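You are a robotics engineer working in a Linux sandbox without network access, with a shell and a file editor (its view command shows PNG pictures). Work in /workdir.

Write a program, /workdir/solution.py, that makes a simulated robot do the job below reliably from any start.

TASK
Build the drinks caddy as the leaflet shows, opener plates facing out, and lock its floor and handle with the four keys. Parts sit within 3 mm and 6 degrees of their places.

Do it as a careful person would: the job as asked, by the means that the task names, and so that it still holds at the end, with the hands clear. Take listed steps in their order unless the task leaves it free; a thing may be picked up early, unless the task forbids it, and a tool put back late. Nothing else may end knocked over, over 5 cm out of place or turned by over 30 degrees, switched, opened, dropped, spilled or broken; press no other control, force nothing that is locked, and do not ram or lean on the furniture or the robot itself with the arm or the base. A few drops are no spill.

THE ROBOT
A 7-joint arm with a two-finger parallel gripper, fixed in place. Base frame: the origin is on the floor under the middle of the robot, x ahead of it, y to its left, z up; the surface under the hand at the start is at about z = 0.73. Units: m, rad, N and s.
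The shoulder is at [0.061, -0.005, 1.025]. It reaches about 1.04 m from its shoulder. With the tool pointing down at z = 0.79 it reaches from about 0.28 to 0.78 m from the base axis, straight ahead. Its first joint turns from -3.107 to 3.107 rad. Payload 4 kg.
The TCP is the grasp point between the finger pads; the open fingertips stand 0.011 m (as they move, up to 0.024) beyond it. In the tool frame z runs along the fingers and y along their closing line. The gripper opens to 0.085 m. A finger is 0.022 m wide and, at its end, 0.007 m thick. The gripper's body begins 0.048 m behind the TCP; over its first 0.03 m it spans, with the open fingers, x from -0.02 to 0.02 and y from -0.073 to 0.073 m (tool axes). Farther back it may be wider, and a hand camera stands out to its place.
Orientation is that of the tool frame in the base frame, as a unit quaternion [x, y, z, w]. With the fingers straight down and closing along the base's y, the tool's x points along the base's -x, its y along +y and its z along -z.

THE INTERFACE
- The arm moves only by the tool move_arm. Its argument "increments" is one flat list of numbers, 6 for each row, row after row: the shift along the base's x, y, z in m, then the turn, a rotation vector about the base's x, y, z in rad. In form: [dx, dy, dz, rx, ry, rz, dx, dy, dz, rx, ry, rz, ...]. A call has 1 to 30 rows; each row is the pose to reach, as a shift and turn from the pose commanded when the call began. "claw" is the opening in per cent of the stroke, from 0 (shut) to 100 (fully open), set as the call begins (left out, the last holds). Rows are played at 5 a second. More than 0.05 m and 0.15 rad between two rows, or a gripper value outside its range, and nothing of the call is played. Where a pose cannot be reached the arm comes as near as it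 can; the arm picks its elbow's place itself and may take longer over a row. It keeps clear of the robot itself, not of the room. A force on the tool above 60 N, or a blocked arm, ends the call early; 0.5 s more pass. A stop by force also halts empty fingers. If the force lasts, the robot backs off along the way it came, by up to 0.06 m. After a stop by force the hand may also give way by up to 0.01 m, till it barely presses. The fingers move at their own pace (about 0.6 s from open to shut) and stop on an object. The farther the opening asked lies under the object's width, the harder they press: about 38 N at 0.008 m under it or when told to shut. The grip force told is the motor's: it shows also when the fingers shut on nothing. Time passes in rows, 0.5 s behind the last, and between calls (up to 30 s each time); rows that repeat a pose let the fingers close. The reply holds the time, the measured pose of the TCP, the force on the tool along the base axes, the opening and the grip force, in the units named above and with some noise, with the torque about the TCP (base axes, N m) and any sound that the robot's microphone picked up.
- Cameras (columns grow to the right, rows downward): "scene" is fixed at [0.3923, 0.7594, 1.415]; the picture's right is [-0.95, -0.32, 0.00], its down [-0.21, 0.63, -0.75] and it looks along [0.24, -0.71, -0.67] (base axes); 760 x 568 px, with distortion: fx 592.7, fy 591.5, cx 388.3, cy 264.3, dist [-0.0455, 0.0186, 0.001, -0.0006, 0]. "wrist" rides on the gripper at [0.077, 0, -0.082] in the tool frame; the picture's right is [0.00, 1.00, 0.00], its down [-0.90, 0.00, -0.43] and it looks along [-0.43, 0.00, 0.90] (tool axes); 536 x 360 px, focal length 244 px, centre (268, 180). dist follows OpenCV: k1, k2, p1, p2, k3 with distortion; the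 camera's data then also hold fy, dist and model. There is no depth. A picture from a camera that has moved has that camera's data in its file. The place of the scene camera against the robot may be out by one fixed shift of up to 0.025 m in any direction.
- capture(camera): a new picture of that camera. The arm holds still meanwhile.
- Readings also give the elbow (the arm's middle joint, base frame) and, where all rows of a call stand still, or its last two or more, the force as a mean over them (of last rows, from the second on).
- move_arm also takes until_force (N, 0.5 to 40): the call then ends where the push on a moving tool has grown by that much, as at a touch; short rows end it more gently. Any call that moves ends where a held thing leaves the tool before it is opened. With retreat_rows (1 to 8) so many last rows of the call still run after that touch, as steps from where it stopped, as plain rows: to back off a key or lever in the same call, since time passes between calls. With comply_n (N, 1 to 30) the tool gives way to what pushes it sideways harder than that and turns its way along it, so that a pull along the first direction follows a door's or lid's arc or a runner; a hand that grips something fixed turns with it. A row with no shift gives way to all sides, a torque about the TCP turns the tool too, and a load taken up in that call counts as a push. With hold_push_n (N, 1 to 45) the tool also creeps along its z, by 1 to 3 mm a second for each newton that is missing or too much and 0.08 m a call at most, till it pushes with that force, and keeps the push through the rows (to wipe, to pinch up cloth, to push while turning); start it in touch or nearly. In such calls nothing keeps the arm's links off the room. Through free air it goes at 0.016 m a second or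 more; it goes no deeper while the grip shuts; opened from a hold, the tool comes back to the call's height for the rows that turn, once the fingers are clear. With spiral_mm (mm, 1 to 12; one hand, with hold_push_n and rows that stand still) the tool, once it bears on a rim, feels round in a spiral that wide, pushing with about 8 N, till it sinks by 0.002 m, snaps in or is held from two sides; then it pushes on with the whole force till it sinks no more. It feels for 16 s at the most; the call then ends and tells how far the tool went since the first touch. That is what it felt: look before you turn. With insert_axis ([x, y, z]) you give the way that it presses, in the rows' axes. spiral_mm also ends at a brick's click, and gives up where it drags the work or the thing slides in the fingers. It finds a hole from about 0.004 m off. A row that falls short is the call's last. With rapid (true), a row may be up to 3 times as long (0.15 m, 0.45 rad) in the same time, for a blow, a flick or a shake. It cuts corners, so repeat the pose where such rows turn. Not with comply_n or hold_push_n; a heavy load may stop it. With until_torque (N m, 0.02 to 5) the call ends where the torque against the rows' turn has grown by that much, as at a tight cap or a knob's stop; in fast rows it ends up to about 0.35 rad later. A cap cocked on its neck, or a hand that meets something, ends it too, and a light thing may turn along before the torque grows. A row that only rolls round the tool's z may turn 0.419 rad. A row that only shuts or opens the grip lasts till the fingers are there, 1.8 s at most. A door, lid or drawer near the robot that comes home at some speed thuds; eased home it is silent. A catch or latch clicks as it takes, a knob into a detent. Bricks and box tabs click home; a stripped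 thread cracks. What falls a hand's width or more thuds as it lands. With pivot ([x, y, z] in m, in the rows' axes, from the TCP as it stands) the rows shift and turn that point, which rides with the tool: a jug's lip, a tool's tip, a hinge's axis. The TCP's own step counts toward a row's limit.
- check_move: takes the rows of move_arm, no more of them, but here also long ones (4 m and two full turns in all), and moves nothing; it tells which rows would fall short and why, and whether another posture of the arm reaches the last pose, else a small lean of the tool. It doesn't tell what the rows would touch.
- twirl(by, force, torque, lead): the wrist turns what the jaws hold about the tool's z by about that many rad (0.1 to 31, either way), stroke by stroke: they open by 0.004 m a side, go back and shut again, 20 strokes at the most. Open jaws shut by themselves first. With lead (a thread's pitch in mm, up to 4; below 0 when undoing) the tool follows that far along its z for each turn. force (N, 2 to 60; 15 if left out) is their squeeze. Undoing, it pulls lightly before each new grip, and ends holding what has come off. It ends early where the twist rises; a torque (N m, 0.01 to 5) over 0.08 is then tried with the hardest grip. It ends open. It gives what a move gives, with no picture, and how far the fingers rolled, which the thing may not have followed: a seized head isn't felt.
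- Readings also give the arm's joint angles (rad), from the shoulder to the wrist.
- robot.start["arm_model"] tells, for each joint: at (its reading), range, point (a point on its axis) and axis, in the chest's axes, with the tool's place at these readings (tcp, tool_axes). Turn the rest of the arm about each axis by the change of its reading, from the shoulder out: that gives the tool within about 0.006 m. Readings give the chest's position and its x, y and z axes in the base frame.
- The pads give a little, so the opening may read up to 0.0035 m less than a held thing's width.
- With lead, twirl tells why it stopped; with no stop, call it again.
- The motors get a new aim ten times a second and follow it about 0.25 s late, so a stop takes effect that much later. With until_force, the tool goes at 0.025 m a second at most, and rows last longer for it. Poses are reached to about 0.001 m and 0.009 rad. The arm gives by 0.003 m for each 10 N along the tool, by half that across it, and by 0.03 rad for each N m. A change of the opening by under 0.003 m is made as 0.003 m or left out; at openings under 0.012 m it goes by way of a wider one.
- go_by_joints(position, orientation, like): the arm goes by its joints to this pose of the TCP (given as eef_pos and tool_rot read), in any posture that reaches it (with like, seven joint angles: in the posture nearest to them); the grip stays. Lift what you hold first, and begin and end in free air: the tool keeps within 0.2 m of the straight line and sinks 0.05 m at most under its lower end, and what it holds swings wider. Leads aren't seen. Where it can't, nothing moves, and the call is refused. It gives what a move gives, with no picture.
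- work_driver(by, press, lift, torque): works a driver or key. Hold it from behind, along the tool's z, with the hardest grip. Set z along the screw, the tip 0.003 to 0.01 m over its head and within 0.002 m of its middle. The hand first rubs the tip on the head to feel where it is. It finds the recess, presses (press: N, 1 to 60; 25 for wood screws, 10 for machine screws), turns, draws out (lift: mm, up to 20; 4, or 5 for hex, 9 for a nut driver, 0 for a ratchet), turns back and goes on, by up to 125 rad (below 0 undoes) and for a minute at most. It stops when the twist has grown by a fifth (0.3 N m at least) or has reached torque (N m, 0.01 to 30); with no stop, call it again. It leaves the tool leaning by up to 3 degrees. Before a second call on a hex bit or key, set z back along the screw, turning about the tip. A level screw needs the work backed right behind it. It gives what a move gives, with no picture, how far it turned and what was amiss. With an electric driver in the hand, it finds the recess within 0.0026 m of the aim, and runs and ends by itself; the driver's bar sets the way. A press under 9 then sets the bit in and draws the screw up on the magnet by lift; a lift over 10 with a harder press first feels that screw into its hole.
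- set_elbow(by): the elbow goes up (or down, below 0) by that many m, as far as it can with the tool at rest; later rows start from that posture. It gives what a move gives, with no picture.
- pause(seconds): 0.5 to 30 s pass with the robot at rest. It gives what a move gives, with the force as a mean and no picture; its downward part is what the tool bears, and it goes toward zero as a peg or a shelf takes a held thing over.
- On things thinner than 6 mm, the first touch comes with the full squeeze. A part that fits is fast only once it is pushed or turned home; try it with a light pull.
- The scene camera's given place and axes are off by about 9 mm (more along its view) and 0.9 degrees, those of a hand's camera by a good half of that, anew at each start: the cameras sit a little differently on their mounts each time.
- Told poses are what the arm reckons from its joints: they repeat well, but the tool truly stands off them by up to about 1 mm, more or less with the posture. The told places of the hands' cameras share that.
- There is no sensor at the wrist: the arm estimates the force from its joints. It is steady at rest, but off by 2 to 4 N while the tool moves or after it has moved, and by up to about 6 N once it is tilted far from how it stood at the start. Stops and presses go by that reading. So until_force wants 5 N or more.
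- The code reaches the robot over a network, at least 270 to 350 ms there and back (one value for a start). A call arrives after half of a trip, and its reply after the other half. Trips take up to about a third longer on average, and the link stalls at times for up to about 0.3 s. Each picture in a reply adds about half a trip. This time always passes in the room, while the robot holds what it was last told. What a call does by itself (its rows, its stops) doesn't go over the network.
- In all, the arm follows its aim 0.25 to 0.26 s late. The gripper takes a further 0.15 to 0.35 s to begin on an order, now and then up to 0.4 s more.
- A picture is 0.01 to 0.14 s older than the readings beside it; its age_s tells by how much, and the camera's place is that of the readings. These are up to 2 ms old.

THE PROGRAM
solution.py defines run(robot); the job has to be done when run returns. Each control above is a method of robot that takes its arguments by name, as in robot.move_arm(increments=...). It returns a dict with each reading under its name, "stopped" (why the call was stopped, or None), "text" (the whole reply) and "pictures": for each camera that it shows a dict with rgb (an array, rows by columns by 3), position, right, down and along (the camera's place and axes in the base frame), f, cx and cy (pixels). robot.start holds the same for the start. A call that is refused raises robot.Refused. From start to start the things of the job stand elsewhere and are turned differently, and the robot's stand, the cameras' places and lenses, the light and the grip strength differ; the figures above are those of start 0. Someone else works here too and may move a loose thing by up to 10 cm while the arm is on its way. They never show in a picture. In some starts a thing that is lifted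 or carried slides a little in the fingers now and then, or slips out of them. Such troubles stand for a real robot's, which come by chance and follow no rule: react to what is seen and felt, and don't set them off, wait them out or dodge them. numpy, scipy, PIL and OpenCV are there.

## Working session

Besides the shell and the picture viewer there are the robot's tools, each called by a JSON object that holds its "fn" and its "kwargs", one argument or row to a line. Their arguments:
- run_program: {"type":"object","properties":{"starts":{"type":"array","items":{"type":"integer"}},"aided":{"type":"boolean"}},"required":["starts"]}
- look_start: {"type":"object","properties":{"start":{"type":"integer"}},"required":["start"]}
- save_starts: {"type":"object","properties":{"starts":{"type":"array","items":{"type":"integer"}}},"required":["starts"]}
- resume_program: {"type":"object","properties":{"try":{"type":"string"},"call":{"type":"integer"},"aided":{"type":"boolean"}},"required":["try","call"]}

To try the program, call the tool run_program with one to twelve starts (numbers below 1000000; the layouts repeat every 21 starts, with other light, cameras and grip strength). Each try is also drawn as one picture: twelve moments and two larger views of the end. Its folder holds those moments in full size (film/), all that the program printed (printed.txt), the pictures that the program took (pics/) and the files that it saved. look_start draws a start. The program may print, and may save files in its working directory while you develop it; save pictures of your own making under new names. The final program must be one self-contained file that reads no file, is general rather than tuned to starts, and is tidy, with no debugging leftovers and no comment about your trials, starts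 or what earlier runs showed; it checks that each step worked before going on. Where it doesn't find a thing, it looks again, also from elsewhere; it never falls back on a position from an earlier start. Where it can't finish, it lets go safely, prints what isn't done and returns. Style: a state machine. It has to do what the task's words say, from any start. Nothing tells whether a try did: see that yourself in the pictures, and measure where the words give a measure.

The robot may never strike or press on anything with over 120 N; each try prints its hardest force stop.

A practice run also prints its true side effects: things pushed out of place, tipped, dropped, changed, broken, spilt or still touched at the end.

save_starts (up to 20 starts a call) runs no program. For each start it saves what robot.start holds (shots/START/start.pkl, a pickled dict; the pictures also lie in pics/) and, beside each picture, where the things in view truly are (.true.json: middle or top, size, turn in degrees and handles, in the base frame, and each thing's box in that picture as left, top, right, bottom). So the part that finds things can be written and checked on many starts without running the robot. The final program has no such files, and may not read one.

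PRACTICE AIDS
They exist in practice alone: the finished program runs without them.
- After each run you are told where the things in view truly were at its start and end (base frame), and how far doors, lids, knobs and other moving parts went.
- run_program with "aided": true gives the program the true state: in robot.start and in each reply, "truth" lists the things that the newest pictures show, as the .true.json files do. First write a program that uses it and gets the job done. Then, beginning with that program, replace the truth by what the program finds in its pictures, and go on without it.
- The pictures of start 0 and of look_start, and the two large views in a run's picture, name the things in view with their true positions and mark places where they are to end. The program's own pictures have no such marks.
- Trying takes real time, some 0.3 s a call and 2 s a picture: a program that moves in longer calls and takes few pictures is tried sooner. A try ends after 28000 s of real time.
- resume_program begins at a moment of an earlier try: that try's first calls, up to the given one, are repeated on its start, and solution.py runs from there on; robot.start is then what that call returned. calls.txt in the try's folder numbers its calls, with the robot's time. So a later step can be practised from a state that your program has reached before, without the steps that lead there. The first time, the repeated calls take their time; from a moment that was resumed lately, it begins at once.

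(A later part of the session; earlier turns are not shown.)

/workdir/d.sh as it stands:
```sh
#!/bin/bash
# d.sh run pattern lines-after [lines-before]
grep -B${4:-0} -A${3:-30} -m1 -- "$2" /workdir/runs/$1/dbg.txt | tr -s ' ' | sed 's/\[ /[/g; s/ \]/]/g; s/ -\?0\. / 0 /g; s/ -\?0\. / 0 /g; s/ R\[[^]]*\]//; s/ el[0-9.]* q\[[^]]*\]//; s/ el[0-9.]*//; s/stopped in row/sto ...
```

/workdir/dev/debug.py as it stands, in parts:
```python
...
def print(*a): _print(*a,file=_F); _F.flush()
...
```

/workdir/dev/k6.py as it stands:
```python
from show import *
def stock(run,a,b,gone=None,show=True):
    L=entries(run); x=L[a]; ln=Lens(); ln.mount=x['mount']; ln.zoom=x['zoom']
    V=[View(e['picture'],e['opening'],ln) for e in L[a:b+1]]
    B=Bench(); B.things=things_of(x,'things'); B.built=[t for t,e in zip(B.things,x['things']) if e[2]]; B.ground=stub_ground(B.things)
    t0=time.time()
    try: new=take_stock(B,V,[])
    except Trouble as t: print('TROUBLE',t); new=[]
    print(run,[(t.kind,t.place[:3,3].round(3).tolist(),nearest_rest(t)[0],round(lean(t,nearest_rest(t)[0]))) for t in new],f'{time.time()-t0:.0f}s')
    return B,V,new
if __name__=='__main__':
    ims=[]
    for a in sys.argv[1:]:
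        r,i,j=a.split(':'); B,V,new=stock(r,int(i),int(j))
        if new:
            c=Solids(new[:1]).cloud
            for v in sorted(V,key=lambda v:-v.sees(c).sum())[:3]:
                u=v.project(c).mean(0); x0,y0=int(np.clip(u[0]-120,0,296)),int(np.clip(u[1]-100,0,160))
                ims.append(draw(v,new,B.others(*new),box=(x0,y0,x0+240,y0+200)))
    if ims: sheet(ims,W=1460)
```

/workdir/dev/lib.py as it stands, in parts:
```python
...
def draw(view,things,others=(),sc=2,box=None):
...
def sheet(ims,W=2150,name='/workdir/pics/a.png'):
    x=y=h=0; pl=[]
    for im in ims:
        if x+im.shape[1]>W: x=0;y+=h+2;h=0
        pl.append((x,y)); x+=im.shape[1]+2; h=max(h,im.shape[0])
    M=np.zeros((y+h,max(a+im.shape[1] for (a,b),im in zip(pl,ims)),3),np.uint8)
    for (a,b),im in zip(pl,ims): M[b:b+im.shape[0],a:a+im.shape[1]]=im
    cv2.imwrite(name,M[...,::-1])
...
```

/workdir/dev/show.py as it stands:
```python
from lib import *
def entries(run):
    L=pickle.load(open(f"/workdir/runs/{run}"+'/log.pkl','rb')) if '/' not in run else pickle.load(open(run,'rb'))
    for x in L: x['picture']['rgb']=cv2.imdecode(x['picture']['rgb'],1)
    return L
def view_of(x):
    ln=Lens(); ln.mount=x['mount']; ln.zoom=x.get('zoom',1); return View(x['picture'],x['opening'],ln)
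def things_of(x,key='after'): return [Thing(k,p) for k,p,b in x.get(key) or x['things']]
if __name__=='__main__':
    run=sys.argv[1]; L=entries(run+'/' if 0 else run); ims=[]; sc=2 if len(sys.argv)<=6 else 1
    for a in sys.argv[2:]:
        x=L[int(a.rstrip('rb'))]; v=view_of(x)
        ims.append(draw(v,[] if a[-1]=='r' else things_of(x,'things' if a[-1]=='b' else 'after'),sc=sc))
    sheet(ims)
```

```bash
cd /workdir/dev && cat k3.py k10.py | head -80; W=200 ../d.sh 034_start313 "== far side" 150
```

```text
from lib import *
import lib
lib.print=lambda *a:None
S=pickle.load(open('surveys2.pkl','rb')); names=list(S)[int(sys.argv[1])::2]
for d in names:
    s=S[d]; ln=Lens(); ln.mount,ln.zoom=s['mount'],s['zoom']
    V=[view_of(p,o,ln) for p,o in s['pics']]; T=[Thing(*t) for t in s['things']]
    sv=Survey(V,T[:1]); known=[t for t in T if t.kind in('floor','leaflet')]; o=d[4:]; t0=time.time()
    for k in range(2):
        g=sv.find_rack(known)
        if not g: o+=' NONE'; break
        f=fit_on_table(V,g,known); e=min(apart(g[0].place,t.place) for t in T if t.kind=='end')
        o+=f' | {f.score:.2f} n{f.count} {e[0]:.0f}mm {e[1]:.0f}d {g[2].kind[:5]}'+(' BAD' if max(e)>4 else ''); known+=g
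    print(o,f'{time.time()-t0:.0f}s',flush=True)
from k8 import *
from k6 import stock
import k6
def first_ground(run):
    L=entries(run); i=next(k for k,x in enumerate(L) if x['state']=='approach'); x=L[i]; ln=Lens(); ln.mount=x['mount']; ln.zoom=x['zoom']
    T=things_of(x,'things'); return Survey([View(e['picture'],e['opening'],ln) for e in L[:8]],T[:1]).ground(T)
def case(a):
    r,i,j=a.split(':'); L=entries(r); x=L[int(i)]; ln=Lens(); ln.mount=x['mount']; ln.zoom=x['zoom']
    V=[View(e['picture'],e['opening'],ln) for e in L[int(i):int(j)+1]]
    B=Bench(); B.things=things_of(x,'things'); B.built=[t for t,e in zip(B.things,x['things']) if e[2]]; B.ground=first_ground(r)
    return B,V,L[int(i):int(j)+1]
if __name__=='__main__':
  ims=[]
  for a in sys.argv[1:]:
    if a=='302': B,ln=case302(); V=pics('030_start302',498,511,ln); B.ground=first_ground('031_start302'); L=[]
    else: B,V,L=case(a)
    t0=time.time()
    try: new=take_stock(B,V,[])
    except Trouble as t: print('TROUBLE',t); new=[]
    for t in new:
        c=Solids([t]).cloud; m=(c.min(0)+c.max(0))/2
        T=[q for x in L for q in x['truth'] or [] if t.kind in q['name'] and 'yaw' in q]; q=min(T,key=lambda q:np.linalg.norm(q['centre']-m),default=None)
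        print(a,t.kind,m.round(3).tolist(),'rest',nearest_rest(t)[0],round(lean(t,nearest_rest(t)[0])),'truth',q and (q['centre'],q['tilt']),f'{time.time()-t0:.0f}s')
        for v in sorted(V,key=lambda v:-v.sees(c).sum())[:2]:
            u=v.project(c).mean(0); x0,y0=int(np.clip(u[0]-120,0,296)),int(np.clip(u[1]-100,0,160))
            ims.append(draw(v,new,B.others(*new),box=(x0,y0,x0+240,y0+200)))
  if ims: sheet(ims,W=1940)
== far side: side at [0.462, 0.364, 0.738] merit 7.8 grip [-0. 16. 72.4] z [0. 0 -1.]
[169] 319s m4 [-0.3 0.1 171.0 -0.0 0.0 0.1] -> [0.5201, 0.0006, 0.9907] F[0.1, -0.4, 0.8] w37.2 
[170] 321s m1 [0. 0 0 0 0 0.] c31 -> [0.5205, 0.0006, 0.9905] F[-0.4, 0.2, 0.7] w26.0 
[171] 325s m12 [-42.4 360.0 -0.0 -23.1 -17.3 77.7] -> [0.4786, 0.3593, 0.9902] F[-0.1, 0.4, -0.7] w26.0 
[172] 327s m4 [-0.2 0.2 -139.9 0.0 -0.0 0.0] -> [0.4784, 0.3605, 0.8505] F[0.8, 0.6, 1.7] w26.0 
[173] picture 43
refit side x1 score 0.9 n173 off [0.0 -0.0 0.3 0 0 0.0]
[174] 329s m1 [-0.1 -0.0 -0.0 0 0 -0.] -> [0.4779, 0.3606, 0.8505] F[-1.0, 1.1, 1.1] w26.0 
take
[175] 332s m8 [0. 0 -40. 0 0 0.] u12 -> [0.4775, 0.3605, 0.8097] F[-1.3, 0.5, 1.4] w26.0 
[176] 333s m1 [0. 0 0 0 0 0.] c0 -> [0.4777, 0.3604, 0.8101] F[-1.2, 0.5, 1.6] w8.0 
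lift
[177] 335s m3 [0. 0 35. 0 0 0.] -> [0.4772, 0.3603, 0.8459] F[0.1, 0.0, -0.8] w8.0 
carry
[178] 337s m7 [-0.3 -0.0 196.2 0.0 0.0 -0.0] -> [0.477, 0.36, 1.042] F[-1.5, -0.4, -0.9] w8.0 
[179] 340s m14 [121.4 -224.0 -0.0 0.0 0.0 100.8] -> [0.5981, 0.1365, 1.0412] F[-3.1, 0.7, 0.1] w8.0 
[180] picture 44
slid? 0.8 0.9 [0.2 0.1 1.5 0.0 1.9 -0.0]
refit_hold side x1 score 0.8 n140 off [-0.1 0.1 -0.0 0.0 0.0 -0.0]
[181] 343s m4 [-0.0 0.0 -119.8 -0.0 -0.1 -0.0] -> [0.5987, 0.1364, 0.922] F[-0.8, 0.4, 1.0] w8.0 
align
[182] picture 45
slid? 0.8 0.9 [0.3 -0.0 1.5 -0.0 2.1 0.1]
refit_hold side x1 score 0.8 n140 off [-0.0 0.0 0 0.0 0.0 0.0]
refit floor x5 score 0.8 n559 off [1.1 0.9 0.5 0 -0.0 0.9]
[183] 345s m1 [-1.2 2.3 -10.1 -0.0 -0.0 0.9] -> [0.5974, 0.1387, 0.9117] F[-1.3, -0.7, 0.7] w8.0 
[184] picture 46
slid? 0.8 0.9 [-0.1 -0.1 1.9 -0.0 2.6 0.1]
refit_hold side x1 score 0.8 n138 off [-0.0 0 -0.0 -0.0 0.0 0.0]
refit floor x5 score 0.8 n553 off [0.0 -0.4 0.7 0 0 -0.0]
[185] 346s m1 [0.5 -0.0 0.0 0 0 0.] -> [0.5975, 0.1387, 0.912] F[-1.3, -0.8, 0.6] w8.0 
insert
[186] 353s m30 [2.4 -2.1 -6.1 4. -0.1 -0.] u15 -> [0.6009, 0.1367, 0.906] F[-1.3, 0.7, -1.2] w8.0 
[187] 360s m30 [-1.6 -5.5 -7.9 -0.0 0.0 -0.1] u15 -> [0.5981, 0.1306, 0.8969] F[-2.7, 1.5, -0.4] w8.0 
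[188] 367s m30 [-0.5 0.1 -3.7 -0.0 0.0 0.0] u15 -> [0.5984, 0.131, 0.894] F[-2.2, 2.4, 0.7] w8.0 
[189] 371s m13 [-0.3 7.5 -12.0 -4.0 0.2 0.0] u15 -> [0.5981, 0.1388, 0.8814] F[-0.2, -0.6, 1.6] w8.0 
[190] picture 47
slid? 0.7 0.9 [-0.2 -0.1 2.4 -0.0 2.3 0.1]
refit_hold side x1 score 0.7 n130 off [0.0 0.0 0.0 -0.0 0.0 0.0]
gone [29.9 29.6] of 26.5
[191] 375s m16 [-0.0 -0.0 -58.8 -0.0 -0.0 -0.0] u15 -> [0.5977, 0.1398, 0.8287] F[-2.9, 1.5, 13.1] w8.0 
gone [82.4 83.3] of 82.5
!! retry the far side does not go in
[192] 378s m12 [0. 0 89. 0 0 -0.] -> [0.5979, 0.1388, 0.9122] F[-1.0, 0.0, -0.5] w8.0 
[193] 380s m1 [-0.0 -0.0 -0.1 0.1 0.0 -0.0] -> [0.5978, 0.1386, 0.9118] F[-1.0, 0.3, -0.8] w8.0 
align
[194] picture 48
slid? 0.9 0.9 [-0.5 -0.2 2.6 -0.0 -0.0 0.1]
refit_hold side x1 score 0.9 n138 off [-0.1 -0.1 -0.0 -0.0 -0.0 0.0]
refit floor x5 score 0.9 n542 off [0.2 0.8 0.6 0 0.0 0.2]
[195] 381s m1 [-0.8 1.1 -0.2 0 0 0.] -> [0.5969, 0.1397, 0.9115] F[-1.0, 0.9, -0.7] w8.0 
insert
[196] 388s m30 [2.4 -2.0 -6.1 4. -0.1 -0.] u15 -> [0.599, 0.1375, 0.9057] F[-1.1, 1.4, 0.2] w8.0 
[197] 395s m30 [-1.3 -5.4 -7.9 -0.0 0.0 -0.0] u15 -> [0.5977, 0.1318, 0.8969] F[-1.6, -0.3, 0.0] w8.0 
[198] 402s m30 [-0.7 0.1 -3.8 -0.0 -0.0 0.0] u15 -> [0.5978, 0.1322, 0.8937] F[-1.4, 0.6, -1.0] w8.0 
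[199] 406s m13 [-0.4 7.5 -12.0 -4.0 0.0 -0.0] u15 -> [0.5967, 0.1398, 0.8816] F[-1.0, 0.0, -0.7] w8.0 
[200] picture 49
slid? 0.8 0.9 [0.4 -0.1 2.1 -0.0 -1.8 0.0]
refit_hold side x1 score 0.8 n129 off [-0.0 -0.0 0 0.0 0.0 -0.]
gone [29.7 29.9] of 26.5
[201] 410s m16 [0.0 -0.0 -59.0 -0.0 0.0 -0.0] u15 -> [0.597, 0.1404, 0.8289] F[-3.7, 0.4, 11.5] w8.0 
gone [82.4 82.9] of 82.5
!! retry the far side does not go in
[202] 414s m12 [0. 0 89. 0 0 -0.] -> [0.5967, 0.1401, 0.9119] F[-2.7, 0.9, -0.2] w8.0 
[203] 415s m1 [0.0 -0.1 -0.1 -0.0 0.0 -0.0] -> [0.5968, 0.1398, 0.9109] F[-2.5, 0.9, -0.4] w8.0 
align
[204] picture 50
slid? 0.8 0.9 [-0.1 -0.0 2.7 -0.0 -2.4 -0.0]
refit_hold side x1 score 0.8 n138 off [-0.0 -0.0 0.0 0.0 -0.0 0.]
refit floor x5 score 0.8 n543 off [0.0 0.0 1.0 0.0 0.0 0.2]
[205] 416s m1 [-1.0 0.1 0.3 0 0 -0.] -> [0.5968, 0.1398, 0.911] F[-2.7, 0.8, -0.2] w8.0 
insert
[206] 423s m30 [2.4 -2.0 -6.1 4. -0.0 0.] u15 -> [0.5981, 0.1381, 0.906] F[-0.9, 1.1, -0.6] w8.0 
[207] 430s m30 [-1.2 -5.5 -8.0 0.1 0.0 -0.0] u15 -> [0.5967, 0.1319, 0.8979] F[-2.2, 1.7, -0.6] w8.0 
[208] 437s m30 [-0.6 0.1 -4.1 0.0 -0.1 0.0] u15 -> [0.5966, 0.1318, 0.8933] F[-2.3, 0.7, -0.2] w8.0 
[209] 441s m13 [-0.3 7.6 -11.9 -4.0 0.1 0.0] u15 -> [0.5963, 0.1397, 0.8814] F[-1.0, 0.6, 0.7] w8.0 
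[210] picture 51
slid? 0.8 0.9 [-0.6 -0.0 3.2 0.0 0.2 0.0]
refit_hold side x1 score 0.8 n128 off [-0.0 0.0 0.0 0.0 -0.0 0.0]
gone [30.0 29.8] of 26.5
[211] 445s m16 [-0.0 0.0 -58.9 -0.0 0.0 0.0] u15 -> [0.5965, 0.1402, 0.8293] F[-3.4, -1.7, 11.5] w8.0 
gone [82.1 82.5] of 82.5
!! retry the far side does not go in
[212] 448s m12 [0. 0 89. 0 0 0.] -> [0.5961, 0.1399, 0.9118] F[-0.2, 0.9, -0.8] w8.0 
[213] 449s m1 [0.0 -0.0 -0.1 -0.0 0.0 -0.0] -> [0.5961, 0.1399, 0.9116] F[-0.5, 1.0, -0.6] w8.0 
reseat
[214] 452s m5 [-0.0 0.0 140.1 0.0 -0.0 0.0] -> [0.5959, 0.1402, 1.0513] F[-1.8, 0.6, -1.1] w8.0 
[215] 455s m11 [-216.9 -227.0 0.0 0.0 0 -13.5] -> [0.3788, -0.0866, 1.0515] F[0.8, 0.8, 1.5] w8.0 
[216] picture 52
slid? 0.8 0.9 [0.2 -0.0 2.5 0.0 0.1 -0.]
refit_hold side x1 score 0.8 n140 off [0.0 -0.0 0.0 0.0 0.0 -0.0]
[217] 458s m8 [0.1 -0.1 -217.8 0.0 0 -0.1] -> [0.3794, -0.0861, 0.8335] F[-1.2, -0.3, -1.3] w8.0 
[218] 461s m30 [0. 0 -41.8 0 0 0.] u7 -> [0.3795, -0.0871, 0.8053] F[-0.2, 0.5, 2.3] w8.0 stop 11: force
[219] 463s m1 [0. 0 0 0 0 0.] c20 -> [0.3795, -0.0871, 0.8053] F[-0.4, 0.5, 2.6] w17.2 
[220] picture 53
refit side x1 score 0.9 n199 off [-0.0 0.1 1.2 0.0 0 -0.0]
[221] 464s m1 [0.1 0.0 -2.8 0.0 0.0 -0.0] -> [0.3793, -0.087, 0.8021] F[-0.6, 0.5, 0.5] w17.2 
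[222] 466s m1 [0. 0 0 0 0 0.] c0 -> [0.3795, -0.0869, 0.8023] F[-0.5, 0.5, 0.7] w8.0 
lift
[223] 467s m3 [0. 0 35. 0 0 0.] -> [0.3791, -0.087, 0.8377] F[-2.5, -0.7, -0.5] w8.0 
carry
[224] 470s m7 [-0.2 0.0 204.6 -0.0 -0.0 -0.2] -> [0.3797, -0.0865, 1.0428] F[-0.3, -0.2, -1.0] w8.0 
[225] 473s m11 [217.6 226.5 -0.2 -0.0 0.1 14.3] -> [0.5964, 0.14, 1.0416] F[-1.7, 0.7, 0.1] w8.0 
[226] picture 54
slid? 0.9 0.9 [-0.6 0.0 -0.3 0.0 -1.5 -0.0]
refit_hold side x1 score 0.9 n138 off [-0.1 0.0 -0.1 -0.0 0 0.0]
[227] 475s m4 [0.1 0.0 -119.9 -0.0 0.0 0.1] -> [0.5969, 0.14, 0.9213] F[-1.0, -0.3, 1.1] w8.0 
align
[228] picture 55
slid? 0.9 0.9 [-0.5 -0.0 -0.4 0 -0.4 0.0]
refit_hold side x1 score 0.9 n138 off [-0.1 -0.0 -0.1 0 0 0.0]
refit floor x5 score 0.9 n600 off [-0.1 1.0 0.7 0 0.0 -0.1]
[229] 477s m1 [0.1 -0.1 -9.9 0.0 -0.0 -0.0] -> [0.5967, 0.1394, 0.9125] F[-0.6, 0.7, -0.1] w8.0 
[230] 478s m1 [0.3 0.3 -0.2 0 0 -0.] -> [0.5977, 0.1398, 0.9121] F[-0.8, -0.1, 1.1] w8.0 
[231] picture 56
slid? 0.9 0.9 [-0.3 0.0 -0.2 -0.0 -0.4 0.0]
refit_hold side x1 score 0.9 n136 off [-0.1 0.0 -0.0 -0.0 -0.0 0.0]
refit floor x5 score 0.9 n580 off [0.2 -0.3 0.7 0 0.0 -0.0]
[232] 480s m1 [0.2 0.3 -0.1 0 0 0.] -> [0.5977, 0.1398, 0.912] F[-0.7, -0.2, 1.0] w8.0 
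insert
[233] 486s m30 [2.4 -2.1 -6.1 4. -0.0 -0.] u15 -> [0.6001, 0.1386, 0.9053] F[-0.5, 0.9, 1.3] w8.0 
[234] 493s m30 [-1.4 -5.6 -7.7 0 -0.0 -0.0] u15 -> [0.5984, 0.1324, 0.898] F[-0.3, 1.2, 0.2] w8.0 
[235] 500s m30 [-0.6 0.0 -4.0 -0.0 -0.1 -0.0] u15 -> [0.5983, 0.1322, 0.8939] F[-2.5, 1.4, -1.4] w8.0 
[236] 504s m13 [-0.3 7.6 -12.0 -4.0 0.1 0.0] u15 -> [0.5974, 0.1401, 0.882] F[-0.3, 0.0, 1.2] w8.0 
[237] picture 57
slid? 0.9 0.9 [-0.0 -0.0 -0.0 0.0 -0.0 -0.0]
refit_hold side x1 score 0.9 n130 off [-0.0 -0.0 -0.0 0.0 -0.0 -0.0]
gone [29.4 29.7] of 26.5
[238] 508s m16 [0.0 0.0 -59.0 -0.0 0.0 0.] u15 -> [0.5979, 0.142, 0.8275] F[-0.3, 1.2, 8.7] w8.0 
gone [84.0 84.4] of 82.5
release
[239] 510s m1 [0. 0 0 0 0 0.] c20 -> [0.5979, 0.1419, 0.8274] F[0.7, -0.1, -0.3] w17.2 
[240] 512s m4 [0. 0 40. 0 0 0.] -> [0.5975, 0.1409, 0.8626] F[-0.7, -0.2, 0.8] w17.2 
check
[241] picture 58
refit floor x5 score 0.6 n656 off [-1.1 0.0 0.1 0 0 -0.1]
seated 0.9 0.8 167 [1.3 -1.9 7.6 -1.4 0.5 0.6]
choose
== near side: side at [0.605, -0.188, 0.738] merit 7.8 grip [0. -16. 72.4] z [-0. 0 -1.]
[242] 514s m2 [0.1 -0.2 60.4 -0.0 -0.0 0.1] -> [0.598, 0.1398, 0.924] F[-1.0, 0.3, 0.7] w17.2 
[243] 515s m1 [0. 0 0 0 0 0.] c31 -> [0.5983, 0.1402, 0.9235] F[-1.4, 0.4, 0.8] w26.0 
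[244] 519s m12 [23.3 -327.0 -0.2 0.2 -0.1 -83.8] -> [0.6217, -0.1878, 0.9221] F[-1.5, -0.9, 0.7] w26.0 
[245] 520s m2 [-0.1 0.2 -72.3 -0.1 -0.0 0.0] -> [0.6211, -0.1865, 0.8509] F[0.4, -1.4, 1.8] w26.0 
[246] picture 59
refit side x1 score 0.9 n172 off [-0.0 -0.2 0.3 -0.0 0 -0.1]
[247] 522s m1 [0.3 -0.1 -0.1 0 0 -0.] -> [0.6217, -0.1877, 0.8503] F[-0.4, 0.3, 0.4] w26.0 
take
[248] 524s m8 [0. 0 -40. 0 0 0.] u12 -> [0.6215, -0.1877, 0.8098] F[-2.3, -0.2, 0.6] w26.0 
[249] 526s m1 [0. 0 0 0 0 0.] c0 -> [0.6216, -0.1867, 0.8] F[-1.7, -0.5, 1.1] w8.0 
lift
[250] 527s m3 [0. 0 35. 0 0 -0.] -> [0.6218, -0.1874, 0.8458] F[-0.1, 0.8, -0.2] w8.0 
```

```bash
cd /workdir/dev && W=170 ../d.sh 034_start313 "== near side" 175 | grep -v "^\[.*picture\|slid?\|refit_hold" | tail -105; OMP_NUM_THREADS=1 python show.py 034_start313 57 58 61 63
```

```text
[250] 527s m3 [0. 0 35. 0 0 -0.] -> [0.6218, -0.1874, 0.8458] F[-0.1, 0.8, -0.2] w8.0 
carry
[251] 529s m7 [0.1 -0.0 196.3 -0.1 -0.1 0.0] -> [0.622, -0.187, 1.041] F[-1.9, 1.0, -0.2] w8.0 
[252] 533s m13 [-169.6 329.1 0.2 0.1 0.2 83.4] -> [0.4515, 0.142, 1.0416] F[-0.9, -0.9, -0.3] w8.0 
[254] 536s m5 [0.2 0.0 -120.0 -0.1 0.0 0.0] -> [0.4517, 0.1422, 0.9218] F[0.6, 1.2, 0.4] w8.0 
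align
refit floor x6 score 0.8 n668 off [0.7 -2.2 0.2 0.0 -0.0 0.7]
[256] 537s m1 [2.1 -0.2 -10.0 -0.0 0 0.7] -> [0.4542, 0.142, 0.9117] F[-2.8, 0.8, 1.0] w8.0 
refit floor x6 score 0.8 n661 off [-0.2 -0.0 0.1 0.0 0.0 0.0]
[258] 539s m1 [-0.0 -0.3 -0.0 0 0 0.] -> [0.4551, 0.1411, 0.912] F[-2.8, 0.8, 0.1] w8.0 
insert
[259] 546s m30 [-2.4 2. -8.3 -4. 0.0 -0.] u15 -> [0.4529, 0.1433, 0.9038] F[0.7, -0.5, 0.3] w8.0 
[260] 553s m30 [1.0 5.4 -7.9 -0.0 0.0 0.0] u15 -> [0.4536, 0.1489, 0.8957] F[1.4, -0.9, -0.2] w8.0 
[261] 560s m30 [0.6 -0.0 -4.0 0.0 0.0 0.0] u15 -> [0.4536, 0.1488, 0.892] F[0.7, 0.6, 2.4] w8.0 
[262] 563s m13 [0.5 -7.4 -9.9 4.0 -0.0 0.0] u15 -> [0.4547, 0.1417, 0.8818] F[2.4, 1.6, 2.5] w8.0 
gone [42.9 1.1] of 26.5
!! retry the near side does not go in
[264] 566s m4 [-0.0 -0.1 29.9 0.0 -0.0 -0.0] -> [0.4542, 0.1416, 0.9116] F[-0.8, 1.2, -1.2] w8.0 
[265] 567s m1 [0.0 -0.0 0.0 -0.0 -0.0 -0.0] -> [0.4541, 0.1416, 0.9112] F[-0.7, 1.3, -1.1] w8.0 
align
refit floor x6 score 0.8 n616 off [-0.2 -0.2 0.3 0.0 0 -0.0]
!! retry the side keeps sliding in the fingers
reseat
[267] 570s m2 [-0.2 -0.1 40.1 0.1 0.1 0.2] -> [0.4539, 0.141, 0.9517] F[-1.0, 1.6, -0.3] w8.0 
[268] 576s m27 [-81.7 -253.9 0.0 3.1 23.1 163.7] -> [0.3725, -0.1127, 0.9516] F[-1.9, 1.3, -0.4] w8.0 
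[270] 578s m4 [-0.1 -0.0 -119.9 -0.0 -0.0 -0.0] -> [0.3723, -0.1125, 0.8311] F[-0.7, 0.2, 1.0] w8.0 
[271] 582s m30 [0. 0 -41.8 0 0 0.] u7 -> [0.3723, -0.1129, 0.8008] F[-2.2, 0.5, 0.5] w8.0 stop 16: force
[272] 584s m1 [0. 0 0 0 0 0.] c20 -> [0.3723, -0.1129, 0.8008] F[-2.1, 0.8, -0.1] w17.2 
refit side x1 score 0.9 n190 off [-0.2 -0.4 0.2 0 0 0.1]
[274] 586s m3 [-1.7 -5.5 1.6 15.4 -4.1 -0.0] -> [0.3705, -0.1185, 0.8026] F[-0.4, -1.5, -0.1] w17.2 
[275] 588s m1 [0. 0 0 0 0 0.] c0 -> [0.3706, -0.1187, 0.8024] F[0.1, -0.5, -0.5] w8.0 
lift
[276] 589s m3 [0. 0 35. 0 0 0.] -> [0.3701, -0.1187, 0.8378] F[-1.8, 0.0, -0.2] w8.0 
carry
[277] 591s m6 [-0.3 -0.1 165. -0.0 -0.0 0.0] -> [0.3698, -0.1179, 1.0022] F[1.5, 0.2, -0.9] w8.0 
[278] 597s m27 [84.4 259.7 0.1 0.1 0.2 -165.5] -> [0.455, 0.1415, 1.003] F[-2.7, 0.6, 0.1] w8.0 
[280] 600s m3 [-0.1 2.5 -75.2 -6.2 -0.0 0.1] -> [0.4549, 0.1436, 0.9274] F[-0.4, 0.0, 1.4] w8.0 
align
refit floor x6 score 0.8 n667 off [0.4 0.2 0.2 0.0 -0.0 -0.0]
[282] 602s m1 [0.8 0.6 -9.9 0 0 -0.0] -> [0.4554, 0.1452, 0.9174] F[-0.2, -1.5, 0.6] w8.0 
[283] 603s m1 [-0.0 -0.2 0.0 0 0 -0.] -> [0.4554, 0.1449, 0.9177] F[-0.2, -1.6, 0.6] w8.0 
refit floor x6 score 0.8 n660 off [-0.0 0.0 0.7 0.0 0.0 -0.0]
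[285] 605s m1 [0.0 -0.0 -0.0 0 0 0.] -> [0.4559, 0.1441, 0.9176] F[-0.8, -1.5, 0.5] w8.0 
insert
[286] 612s m30 [-2.4 2.4 -8.5 -4. 0.0 -0.] u15 -> [0.4536, 0.1466, 0.9092] F[2.0, -0.1, 0.2] w8.0 
[287] 619s m30 [1.2 5.5 -7.9 -0.0 0.0 0.0] u15 -> [0.4543, 0.1522, 0.9011] F[0.9, 0.9, 0.2] w8.0 
[288] 626s m30 [0.8 0.0 -4. 0.0 0.0 -0.] u15 -> [0.4546, 0.1521, 0.8972] F[-1.8, -0.4, 2.2] w8.0 
[289] 629s m13 [0.5 -7.8 -9.5 4.0 -0.0 0.] u15 -> [0.455, 0.1447, 0.8878] F[-1.6, 1.4, 1.5] w8.0 
gone [29.7 28.8] of 26.5
[291] 633s m16 [0.1 -0.0 -59.0 0.1 -0.0 0.0] u15 -> [0.4554, 0.1446, 0.8511] F[-2.4, 0.8, -1.4] w8.0 stop 11: force
gone [66.2 66.7] of 82.5
!! retry the near side does not go in
[292] 635s m9 [0.1 -0.2 66.4 -0.1 -0.4 0.0] -> [0.4555, 0.1438, 0.9179] F[-1.5, 1.1, -0.8] w8.0 
[293] 636s m1 [0.0 0.1 -0.1 -0.0 0.1 -0.0] -> [0.4557, 0.1437, 0.918] F[-0.8, 0.3, -1.1] w8.0 
reseat
[294] 639s m4 [0.1 -0.4 100.3 0.0 -0.1 0.0] -> [0.4556, 0.1435, 1.0189] F[-2.1, 0.3, -0.8] w8.0 
[295] 645s m27 [-85.6 -264.2 -0.2 -0.3 -0.1 165.4] -> [0.37, -0.121, 1.0179] F[-1.6, 0.6, -0.6] w8.0 
[297] 649s m7 [2.3 8.6 -185.0 -32.6 8.8 0.0] -> [0.3726, -0.1116, 0.8329] F[-1.6, -0.2, 0.6] w8.0 
[298] 654s m30 [0. 0 -41.8 0 0 0.] u7 -> [0.3724, -0.1117, 0.8] F[-0.9, 1.4, 0.7] w8.0 stop 22: force
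[299] 655s m1 [0. 0 0 0 0 0.] c20 -> [0.3724, -0.1117, 0.8] F[-0.9, 0.9, 0.1] w17.2 
refit side x1 score 0.8 n182 off [-0.2 0.6 -0.2 0 0 -0.0]
[301] 657s m4 [-1.5 -5.4 2.4 26.9 -7.4 -0.2] -> [0.3706, -0.1181, 0.8023] F[1.1, -0.3, 0.8] w17.2 
[302] 659s m1 [0. 0 0 0 0 0.] c0 -> [0.3707, -0.1177, 0.8026] F[-1.1, 1.6, 0.7] w8.0 
lift
[303] 660s m3 [0. 0 35. 0 0 0.] -> [0.3704, -0.117, 0.8374] F[-0.4, 0.4, 0.5] w8.0 
carry
[304] 662s m6 [-0.2 0.3 164.8 0.1 0.0 0.0] -> [0.3709, -0.1169, 1.0021] F[-1.8, 0.4, -0.7] w8.0 
[305] 669s m27 [83.6 259.8 0.0 -0.1 0.3 -165.5] -> [0.4547, 0.1433, 1.0021] F[-0.5, 0.5, 0.9] w8.0 
[307] 671s m3 [-0.1 0.6 -75.8 -3.1 0.0 0.0] -> [0.4537, 0.1437, 0.9264] F[-1.1, 0.6, 1.1] w8.0 
align
refit floor x6 score 0.8 n659 off [-1.3 -0.7 0.4 0.0 0.0 -0.0]
[309] 673s m1 [-0.2 -1.3 -10.0 0.0 -0.0 -0.1] -> [0.4536, 0.1418, 0.9163] F[-0.5, 0.0, 0.0] w8.0 
[310] 674s m1 [0.0 0.2 0 0 0 0.] -> [0.4537, 0.1419, 0.9167] F[-0.5, 0.0, 0.0] w8.0 
refit floor x6 score 0.7 n651 off [-0.3 -0.5 0.4 0.0 0.0 0.1]
[312] 676s m1 [0.6 -0.2 -0.1 0 0 0.] -> [0.4545, 0.1425, 0.9163] F[-0.3, -1.5, 0.2] w8.0 
insert
[313] 683s m30 [-2.4 2.3 -8.5 -4. 0.0 -0.] u15 -> [0.4528, 0.1444, 0.9075] F[0.9, -0.1, 1.7] w8.0 
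[314] 690s m30 [1.1 5.5 -7.7 -0.0 0.1 0.1] u15 -> [0.4539, 0.1496, 0.9006] F[0.4, -0.5, 3.1] w8.0 
[315] 697s m30 [0.6 0.1 -4.2 0.0 0.0 0.0] u15 -> [0.4536, 0.1501, 0.8963] F[0.0, -0.6, 3.0] w8.0 
[316] 700s m13 [0.4 -7.8 -9.7 4.0 -0.1 0.0] u15 -> [0.4543, 0.1423, 0.8871] F[-1.0, 1.2, 3.1] w8.0 
gone [29.4 28.8] of 26.5
[318] 704s m16 [0.0 -0.0 -59.2 0.0 0.0 -0.0] u15 -> [0.4543, 0.1424, 0.851] F[0.0, -1.2, 0.8] w8.0 stop 10: force
gone [65.4 65.4] of 82.5
!! retry the near side does not go in
[319] 706s m9 [0.1 -0.2 65.3 -0.0 0.0 -0.0] -> [0.454, 0.142, 0.917] F[-2.9, 1.2, -0.3] w8.0 
[320] 708s m1 [0.1 0.0 -0.2 0.0 -0.0 0.0] -> [0.4543, 0.1419, 0.9168] F[-2.8, 1.2, -0.6] w8.0 
align
refit floor x6 score 0.5 n664 off [-0.8 0.5 0.3 0 0.0 0.2]
!! retry the side keeps sliding in the fingers
reseat
[322] 711s m2 [-0.2 0.1 40.6 -0.1 0.1 0.0] -> [0.4544, 0.1421, 0.9578] F[-1.2, 1.5, -0.4] w8.0 
[323] 717s m27 [-81.9 -255.0 -0.2 6.3 44.2 159.7] -> [0.3722, -0.1128, 0.9578] F[0.0, -0.4, -0.6] w8.0 
[325] 720s m5 [0.1 0.1 -129.4 0.0 0.0 -0.0] -> [0.3724, -0.113, 0.828] F[-0.5, 0.9, 0.0] w8.0 
[326] 724s m30 [0. 0 -41.8 0 0 0.] u7 -> [0.3726, -0.1122, 0.7991] F[-2.6, -0.3, -0.5] w8.0 stop 15: force
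[327] 725s m1 [0. 0 0 0 0 0.] c20 -> [0.3726, -0.1122, 0.7991] F[-2.6, -0.4, -1.2] w17.2 
refit side x1 score 0.9 n182 off [-0.3 -0.5 0.4 0 0 0.1]
[329] 727s m4 [-2.0 -6.0 3.3 26.8 -7.2 -0.0] -> [0.371, -0.1185, 0.8025] F[-0.7, 1.2, -0.6] w17.2 
[330] 729s m1 [0. 0 0 0 0 0.] c0 -> [0.3707, -0.1186, 0.8022] F[-0.2, 1.0, -0.3] w8.0 
lift
[331] 730s m3 [0. 0 35. 0 0 0.] -> [0.3703, -0.118, 0.8376] F[-0.3, 0.2, -1.0] w8.0 
carry
[332] 732s m6 [-0.2 0.2 164.9 -0.0 0.1 -0.0] -> [0.3699, -0.1184, 1.0021] F[-0.5, -0.2, -0.4] w8.0 
[333] 739s m27 [84.6 257.2 0.1 -0.2 0.0 -165.4] -> [0.4546, 0.139, 1.0022] F[0.4, 1.0, -3.7] w8.0 
[335] 741s m3 [0.0 0.0 -79.9 0.0 -0.0 0.1] -> [0.4552, 0.1386, 0.9216] F[0.2, 0.4, 1.7] w8.0 
align
```

View /workdir/pics/a.png

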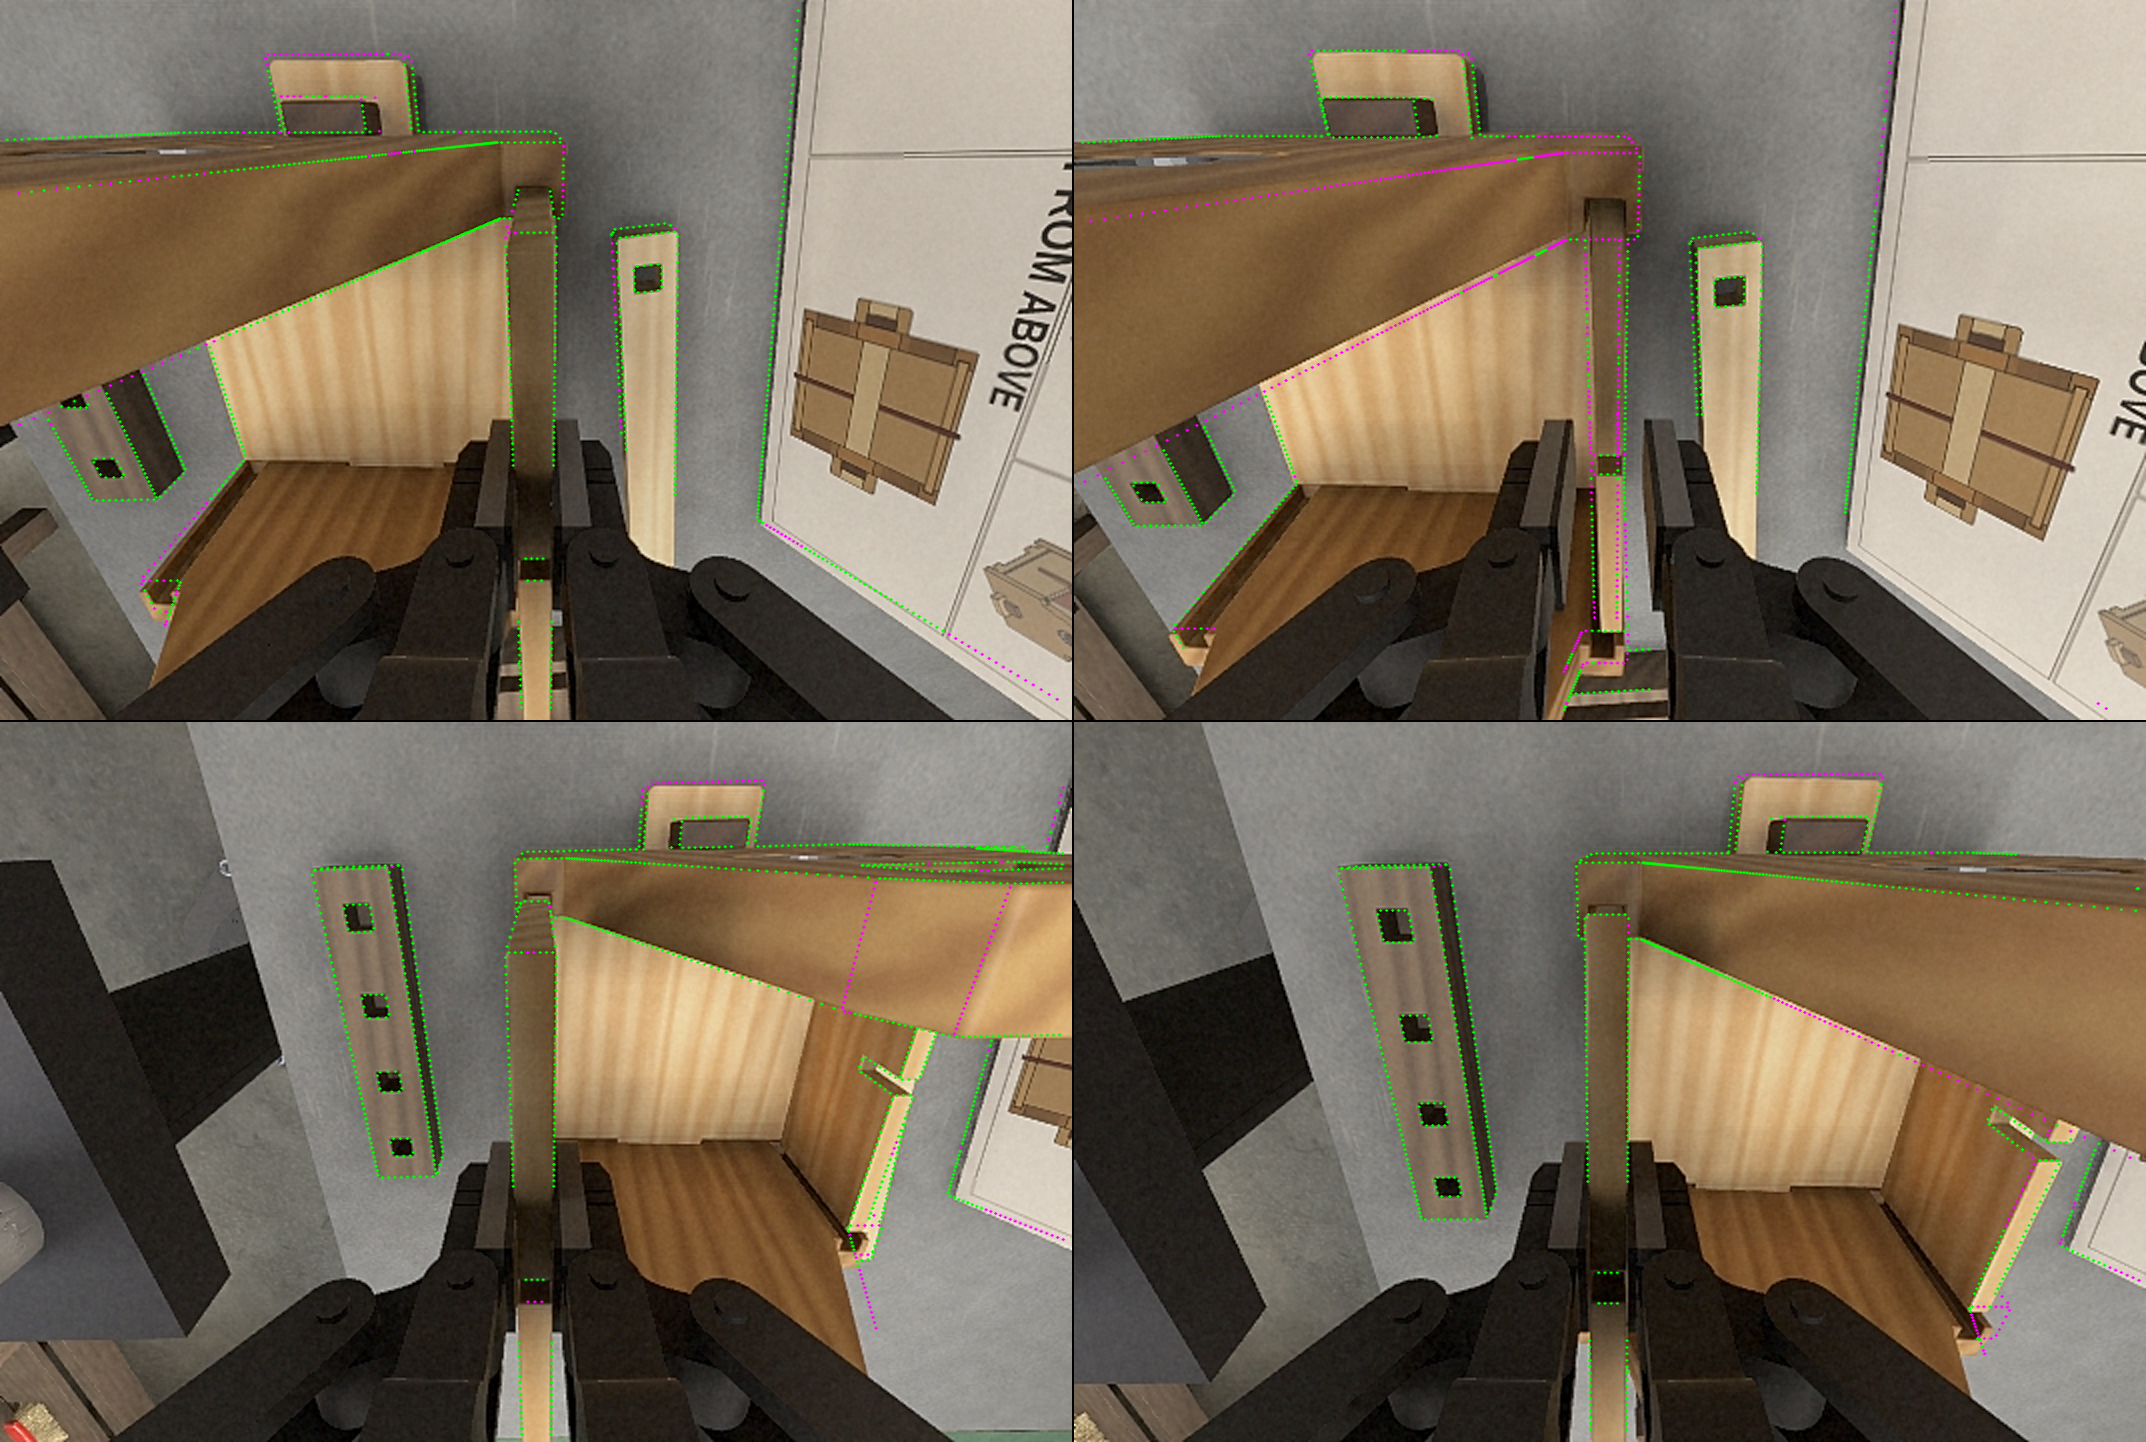

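```bash
cd /workdir/dev && W=150 ../d.sh 034_start313 "== right end" 125 | grep -v "slid?" | grep -v "^\[[0-9]*\] [0-9]*s m[0-9]* .*F\[[^]]*\] w[0-9.]* $" ; OMP_NUM_THREADS=1 python show.py 034_start313 36 41 42 60 64 70
```

```text
== right end: end at [0.6, -0.133, 0.738] merit 8.5 grip [-0. 0 189.4] z [0. 0 -1.]
[105] picture 27
refit end x1 score 0.8 n160 off [-0.1 0.1 0.8 0.0 0 0.1]
take
lift
carry
[112] picture 28
refit_hold end x1 score 0.8 n199 off [0.2 0.0 -0.0 0 0.2 0.0]
stand_end
[114] picture 29
refit_hold end x1 score 0.8 n199 off [0.0 -0.0 -0.0 0.1 0.1 -0.0]
refit floor x2 score 0.9 n310 off [0.3 -0.4 0.1 0 0 -0.2]
[116] 226s m30 [0. 0 -41.8 0 0 0.] u7 -> [0.5232, -0.0061, 0.9] F[0.4, 0.8, -0.3] w18.0 stop 17: force
[118] picture 30
refit floor x2 score 0.9 n322 off [0.0 0.1 -0.0 0 0 0.0]
refit end x1 score 0.8 n250 off [0.6 -1.9 -0.2 -0.0 0 0.3]
hook_end
[121] picture 31
refit floor x2 score 0.9 n311 off [0.2 -0.0 0.0 0 0 -0.0]
slide_end
release
check
[125] picture 32
refit floor x2 score 0.9 n400 off [1.8 -1.0 0.2 -0.0 0.0 0.2]
seated 0.9 0.9 147 [1.8 -0.4 2.2 -0.4 -0.1 -0.1]
choose
== left floor key: key at [0.595, 0.317, 0.7] merit 5.0 grip [15.7 0 49.7] z [-0.4 0 -0.9]
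[129] picture 33
refit key x1 score 0.9 n79 off [-1.2 0.0 0.0 0 0 -0.]
take
lift
carry
[136] picture 34
refit_hold key x1 score 0.9 n70 off [-0.1 0.1 -0.4 -0.0 -0.0 -0.]
align
[138] picture 35
refit_hold key x1 score 0.9 n69 off [-0.0 0.0 -0.1 -0.0 -0.0 0.]
refit floor x3 score 0.9 n202 off [-0.0 0.1 0.3 0 0 -0.3]
[141] picture 36
refit_hold key x1 score 0.9 n70 off [-0.0 -0.1 -0.0 0.0 0 0.0]
refit floor x3 score 0.9 n240 off [0.2 0.0 0.3 0 0 -0.0]
insert
gone [25.7] of 22.5
release
check
[146] picture 37
refit floor x3 score 0.9 n189 off [-2.7 0.2 0.4 0 0 0.1]
seated 0.9 0.9 36 [-1.9 0.2 -1. 0.1 -0.5 0.4]
choose
== right floor key: key at [0.559, -0.067, 0.7] merit 5.7 grip [16.6 0 49.7] z [-0.4 0 -0.8]
[151] picture 38
refit key x1 score 0.9 n81 off [0.5 0.2 0.0 0 0 -0.5]
take
lift
carry
[159] picture 39
refit_hold key x1 score 0.9 n70 off [-0.1 0.2 -0.4 -0.0 -0.0 -0.0]
align
[161] picture 40
refit_hold key x1 score 0.9 n71 off [-0.1 0.1 -0.3 -0.0 -0.0 -0.]
refit floor x4 score 0.9 n209 off [-0.7 -1.2 0.1 0 0 -0.0]
[163] picture 41
refit_hold key x1 score 0.8 n71 off [-0.0 0 -0.0 -0.0 -0.0 0.0]
refit floor x4 score 0.9 n237 off [0.0 0.0 0.2 0 0 -0.0]
insert
gone [25.3] of 22.5
release
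check
```

View /workdir/pics/a.png

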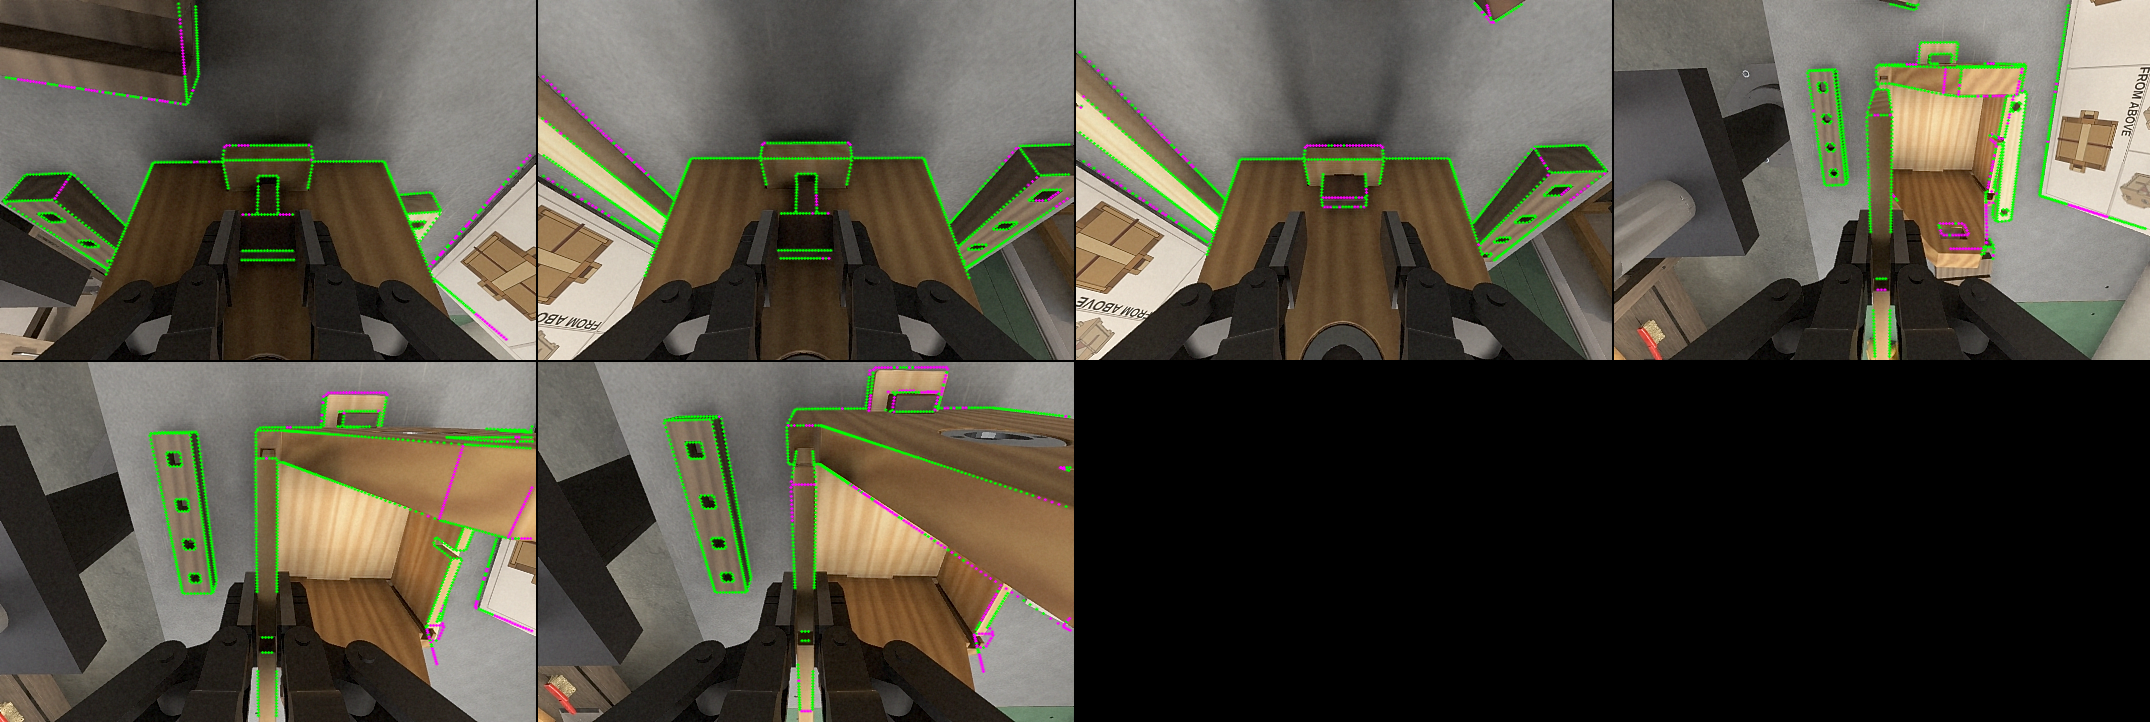

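```bash
cd /workdir/dev && cat > k16.py <<'E'
from show import *
L=entries('034_start313'); ims=[]
for i,box in ((44,(130,40,400,330)),(54,(130,40,400,330)),(60,(200,40,470,330)),(68,(200,40,470,330))):
    x=L[i]; print(i,x['state']); ims.append(draw(view_of(x),things_of(x),sc=2,box=box))
for i,box in ((44,(130,40,400,330)),(54,(130,40,400,330)),(60,(200,40,470,330)),(68,(200,40,470,330))):
    x=L[i]; ims.append(draw(view_of(x),[],sc=2,box=box))
sheet(ims,W=2170)
E
OMP_NUM_THREADS=1 python k16.py; sed -n '/^SHAPES/,/^}/p' ../src/a_geometry.py | head -60; grep -n "def end_shape" -A28 ../src/a_geometry.py
```

```text
44 carry
54 carry
60 carry
68 align
SHAPES = {
    "floor": floor_shape(),
    "end": end_shape(),
    "side": board_shape(8, [(75, 0), (75, 72), (3.5, 72), (3.5, 48)]),
    "cross divider": board_shape(6, [(67.5, 0), (67.5, 24), (76.5, 24), (76.5, 0), (84, 0), (84, 48), (3.5, 48), (3.5, 24)]),
    "short divider": board_shape(6, [(3.5, 24), (3.5, 0), (67, 0), (67, 48)]),
    "handle": handle_shape(),
    "key": key_shape(),
    "rack": Shape().block(2, rectangle(-73.5, 73.5, -55, 55), 0, 26),
    "key block": key_block_shape(),
    "leaflet": leaflet_shape(),
}
168:def end_shape():
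169-    """Origin in the middle of the foot; the opener plate faces +x, the grooves -x."""
170-    peak = [(64, 100), (28, 201), (20, 212)]
171-    shape = Shape().solid(0, rectangle(-80, 80, 0, 100), -9, 9).solid(0, mirrored(peak), -9, 9)
172-    shape.solid(0, rectangle(-17, 17, 116, 150), 9, 11.5)
173-    shape.rim(0, mirrored([(80, 0), (80, 100)] + peak), -9, 9)
174-    shape.hole(0, rectangle(-13.7, 13.7, 172.3, 191.7), -9, 9)
175-    return shape
176-
177-
178-def board_shape(thickness, half):
179-    """A standing board: x across its faces, y along it, origin in the middle of its foot."""
180-    length, height = np.max(half, 0)
181-    shape = Shape().solid(0, rectangle(-length, length, 0, height), -thickness / 2, thickness / 2)
182-    return shape.rim(0, mirrored(half), -thickness / 2, thickness / 2)
183-
184-
185-def handle_shape():
186-    shape = Shape().block(2, rectangle(-112, 112, -13, 13), 0, 18)
187-    for x in (-92.5, 92.5):
188-        shape.hole(2, rectangle(x - 6.1, x + 6.1, -6.1, 6.1), 0, 18)
189-    return shape
190-
191-
192-def key_shape():
193-    """Origin at the tip of the shank; the head is long in y."""
194-    shape = Shape().solid(0, rectangle(-14, 14, 22, 42), -5.5, 5.5, 4).solid(0, rectangle(-5.5, 5.5, 0, 22), -5.5, 5.5, 4)
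195-    shape.rim(0, rectangle(-14, 14, 22, 42), -5.5, 5.5)
196-    for x in (-1, 1):
```

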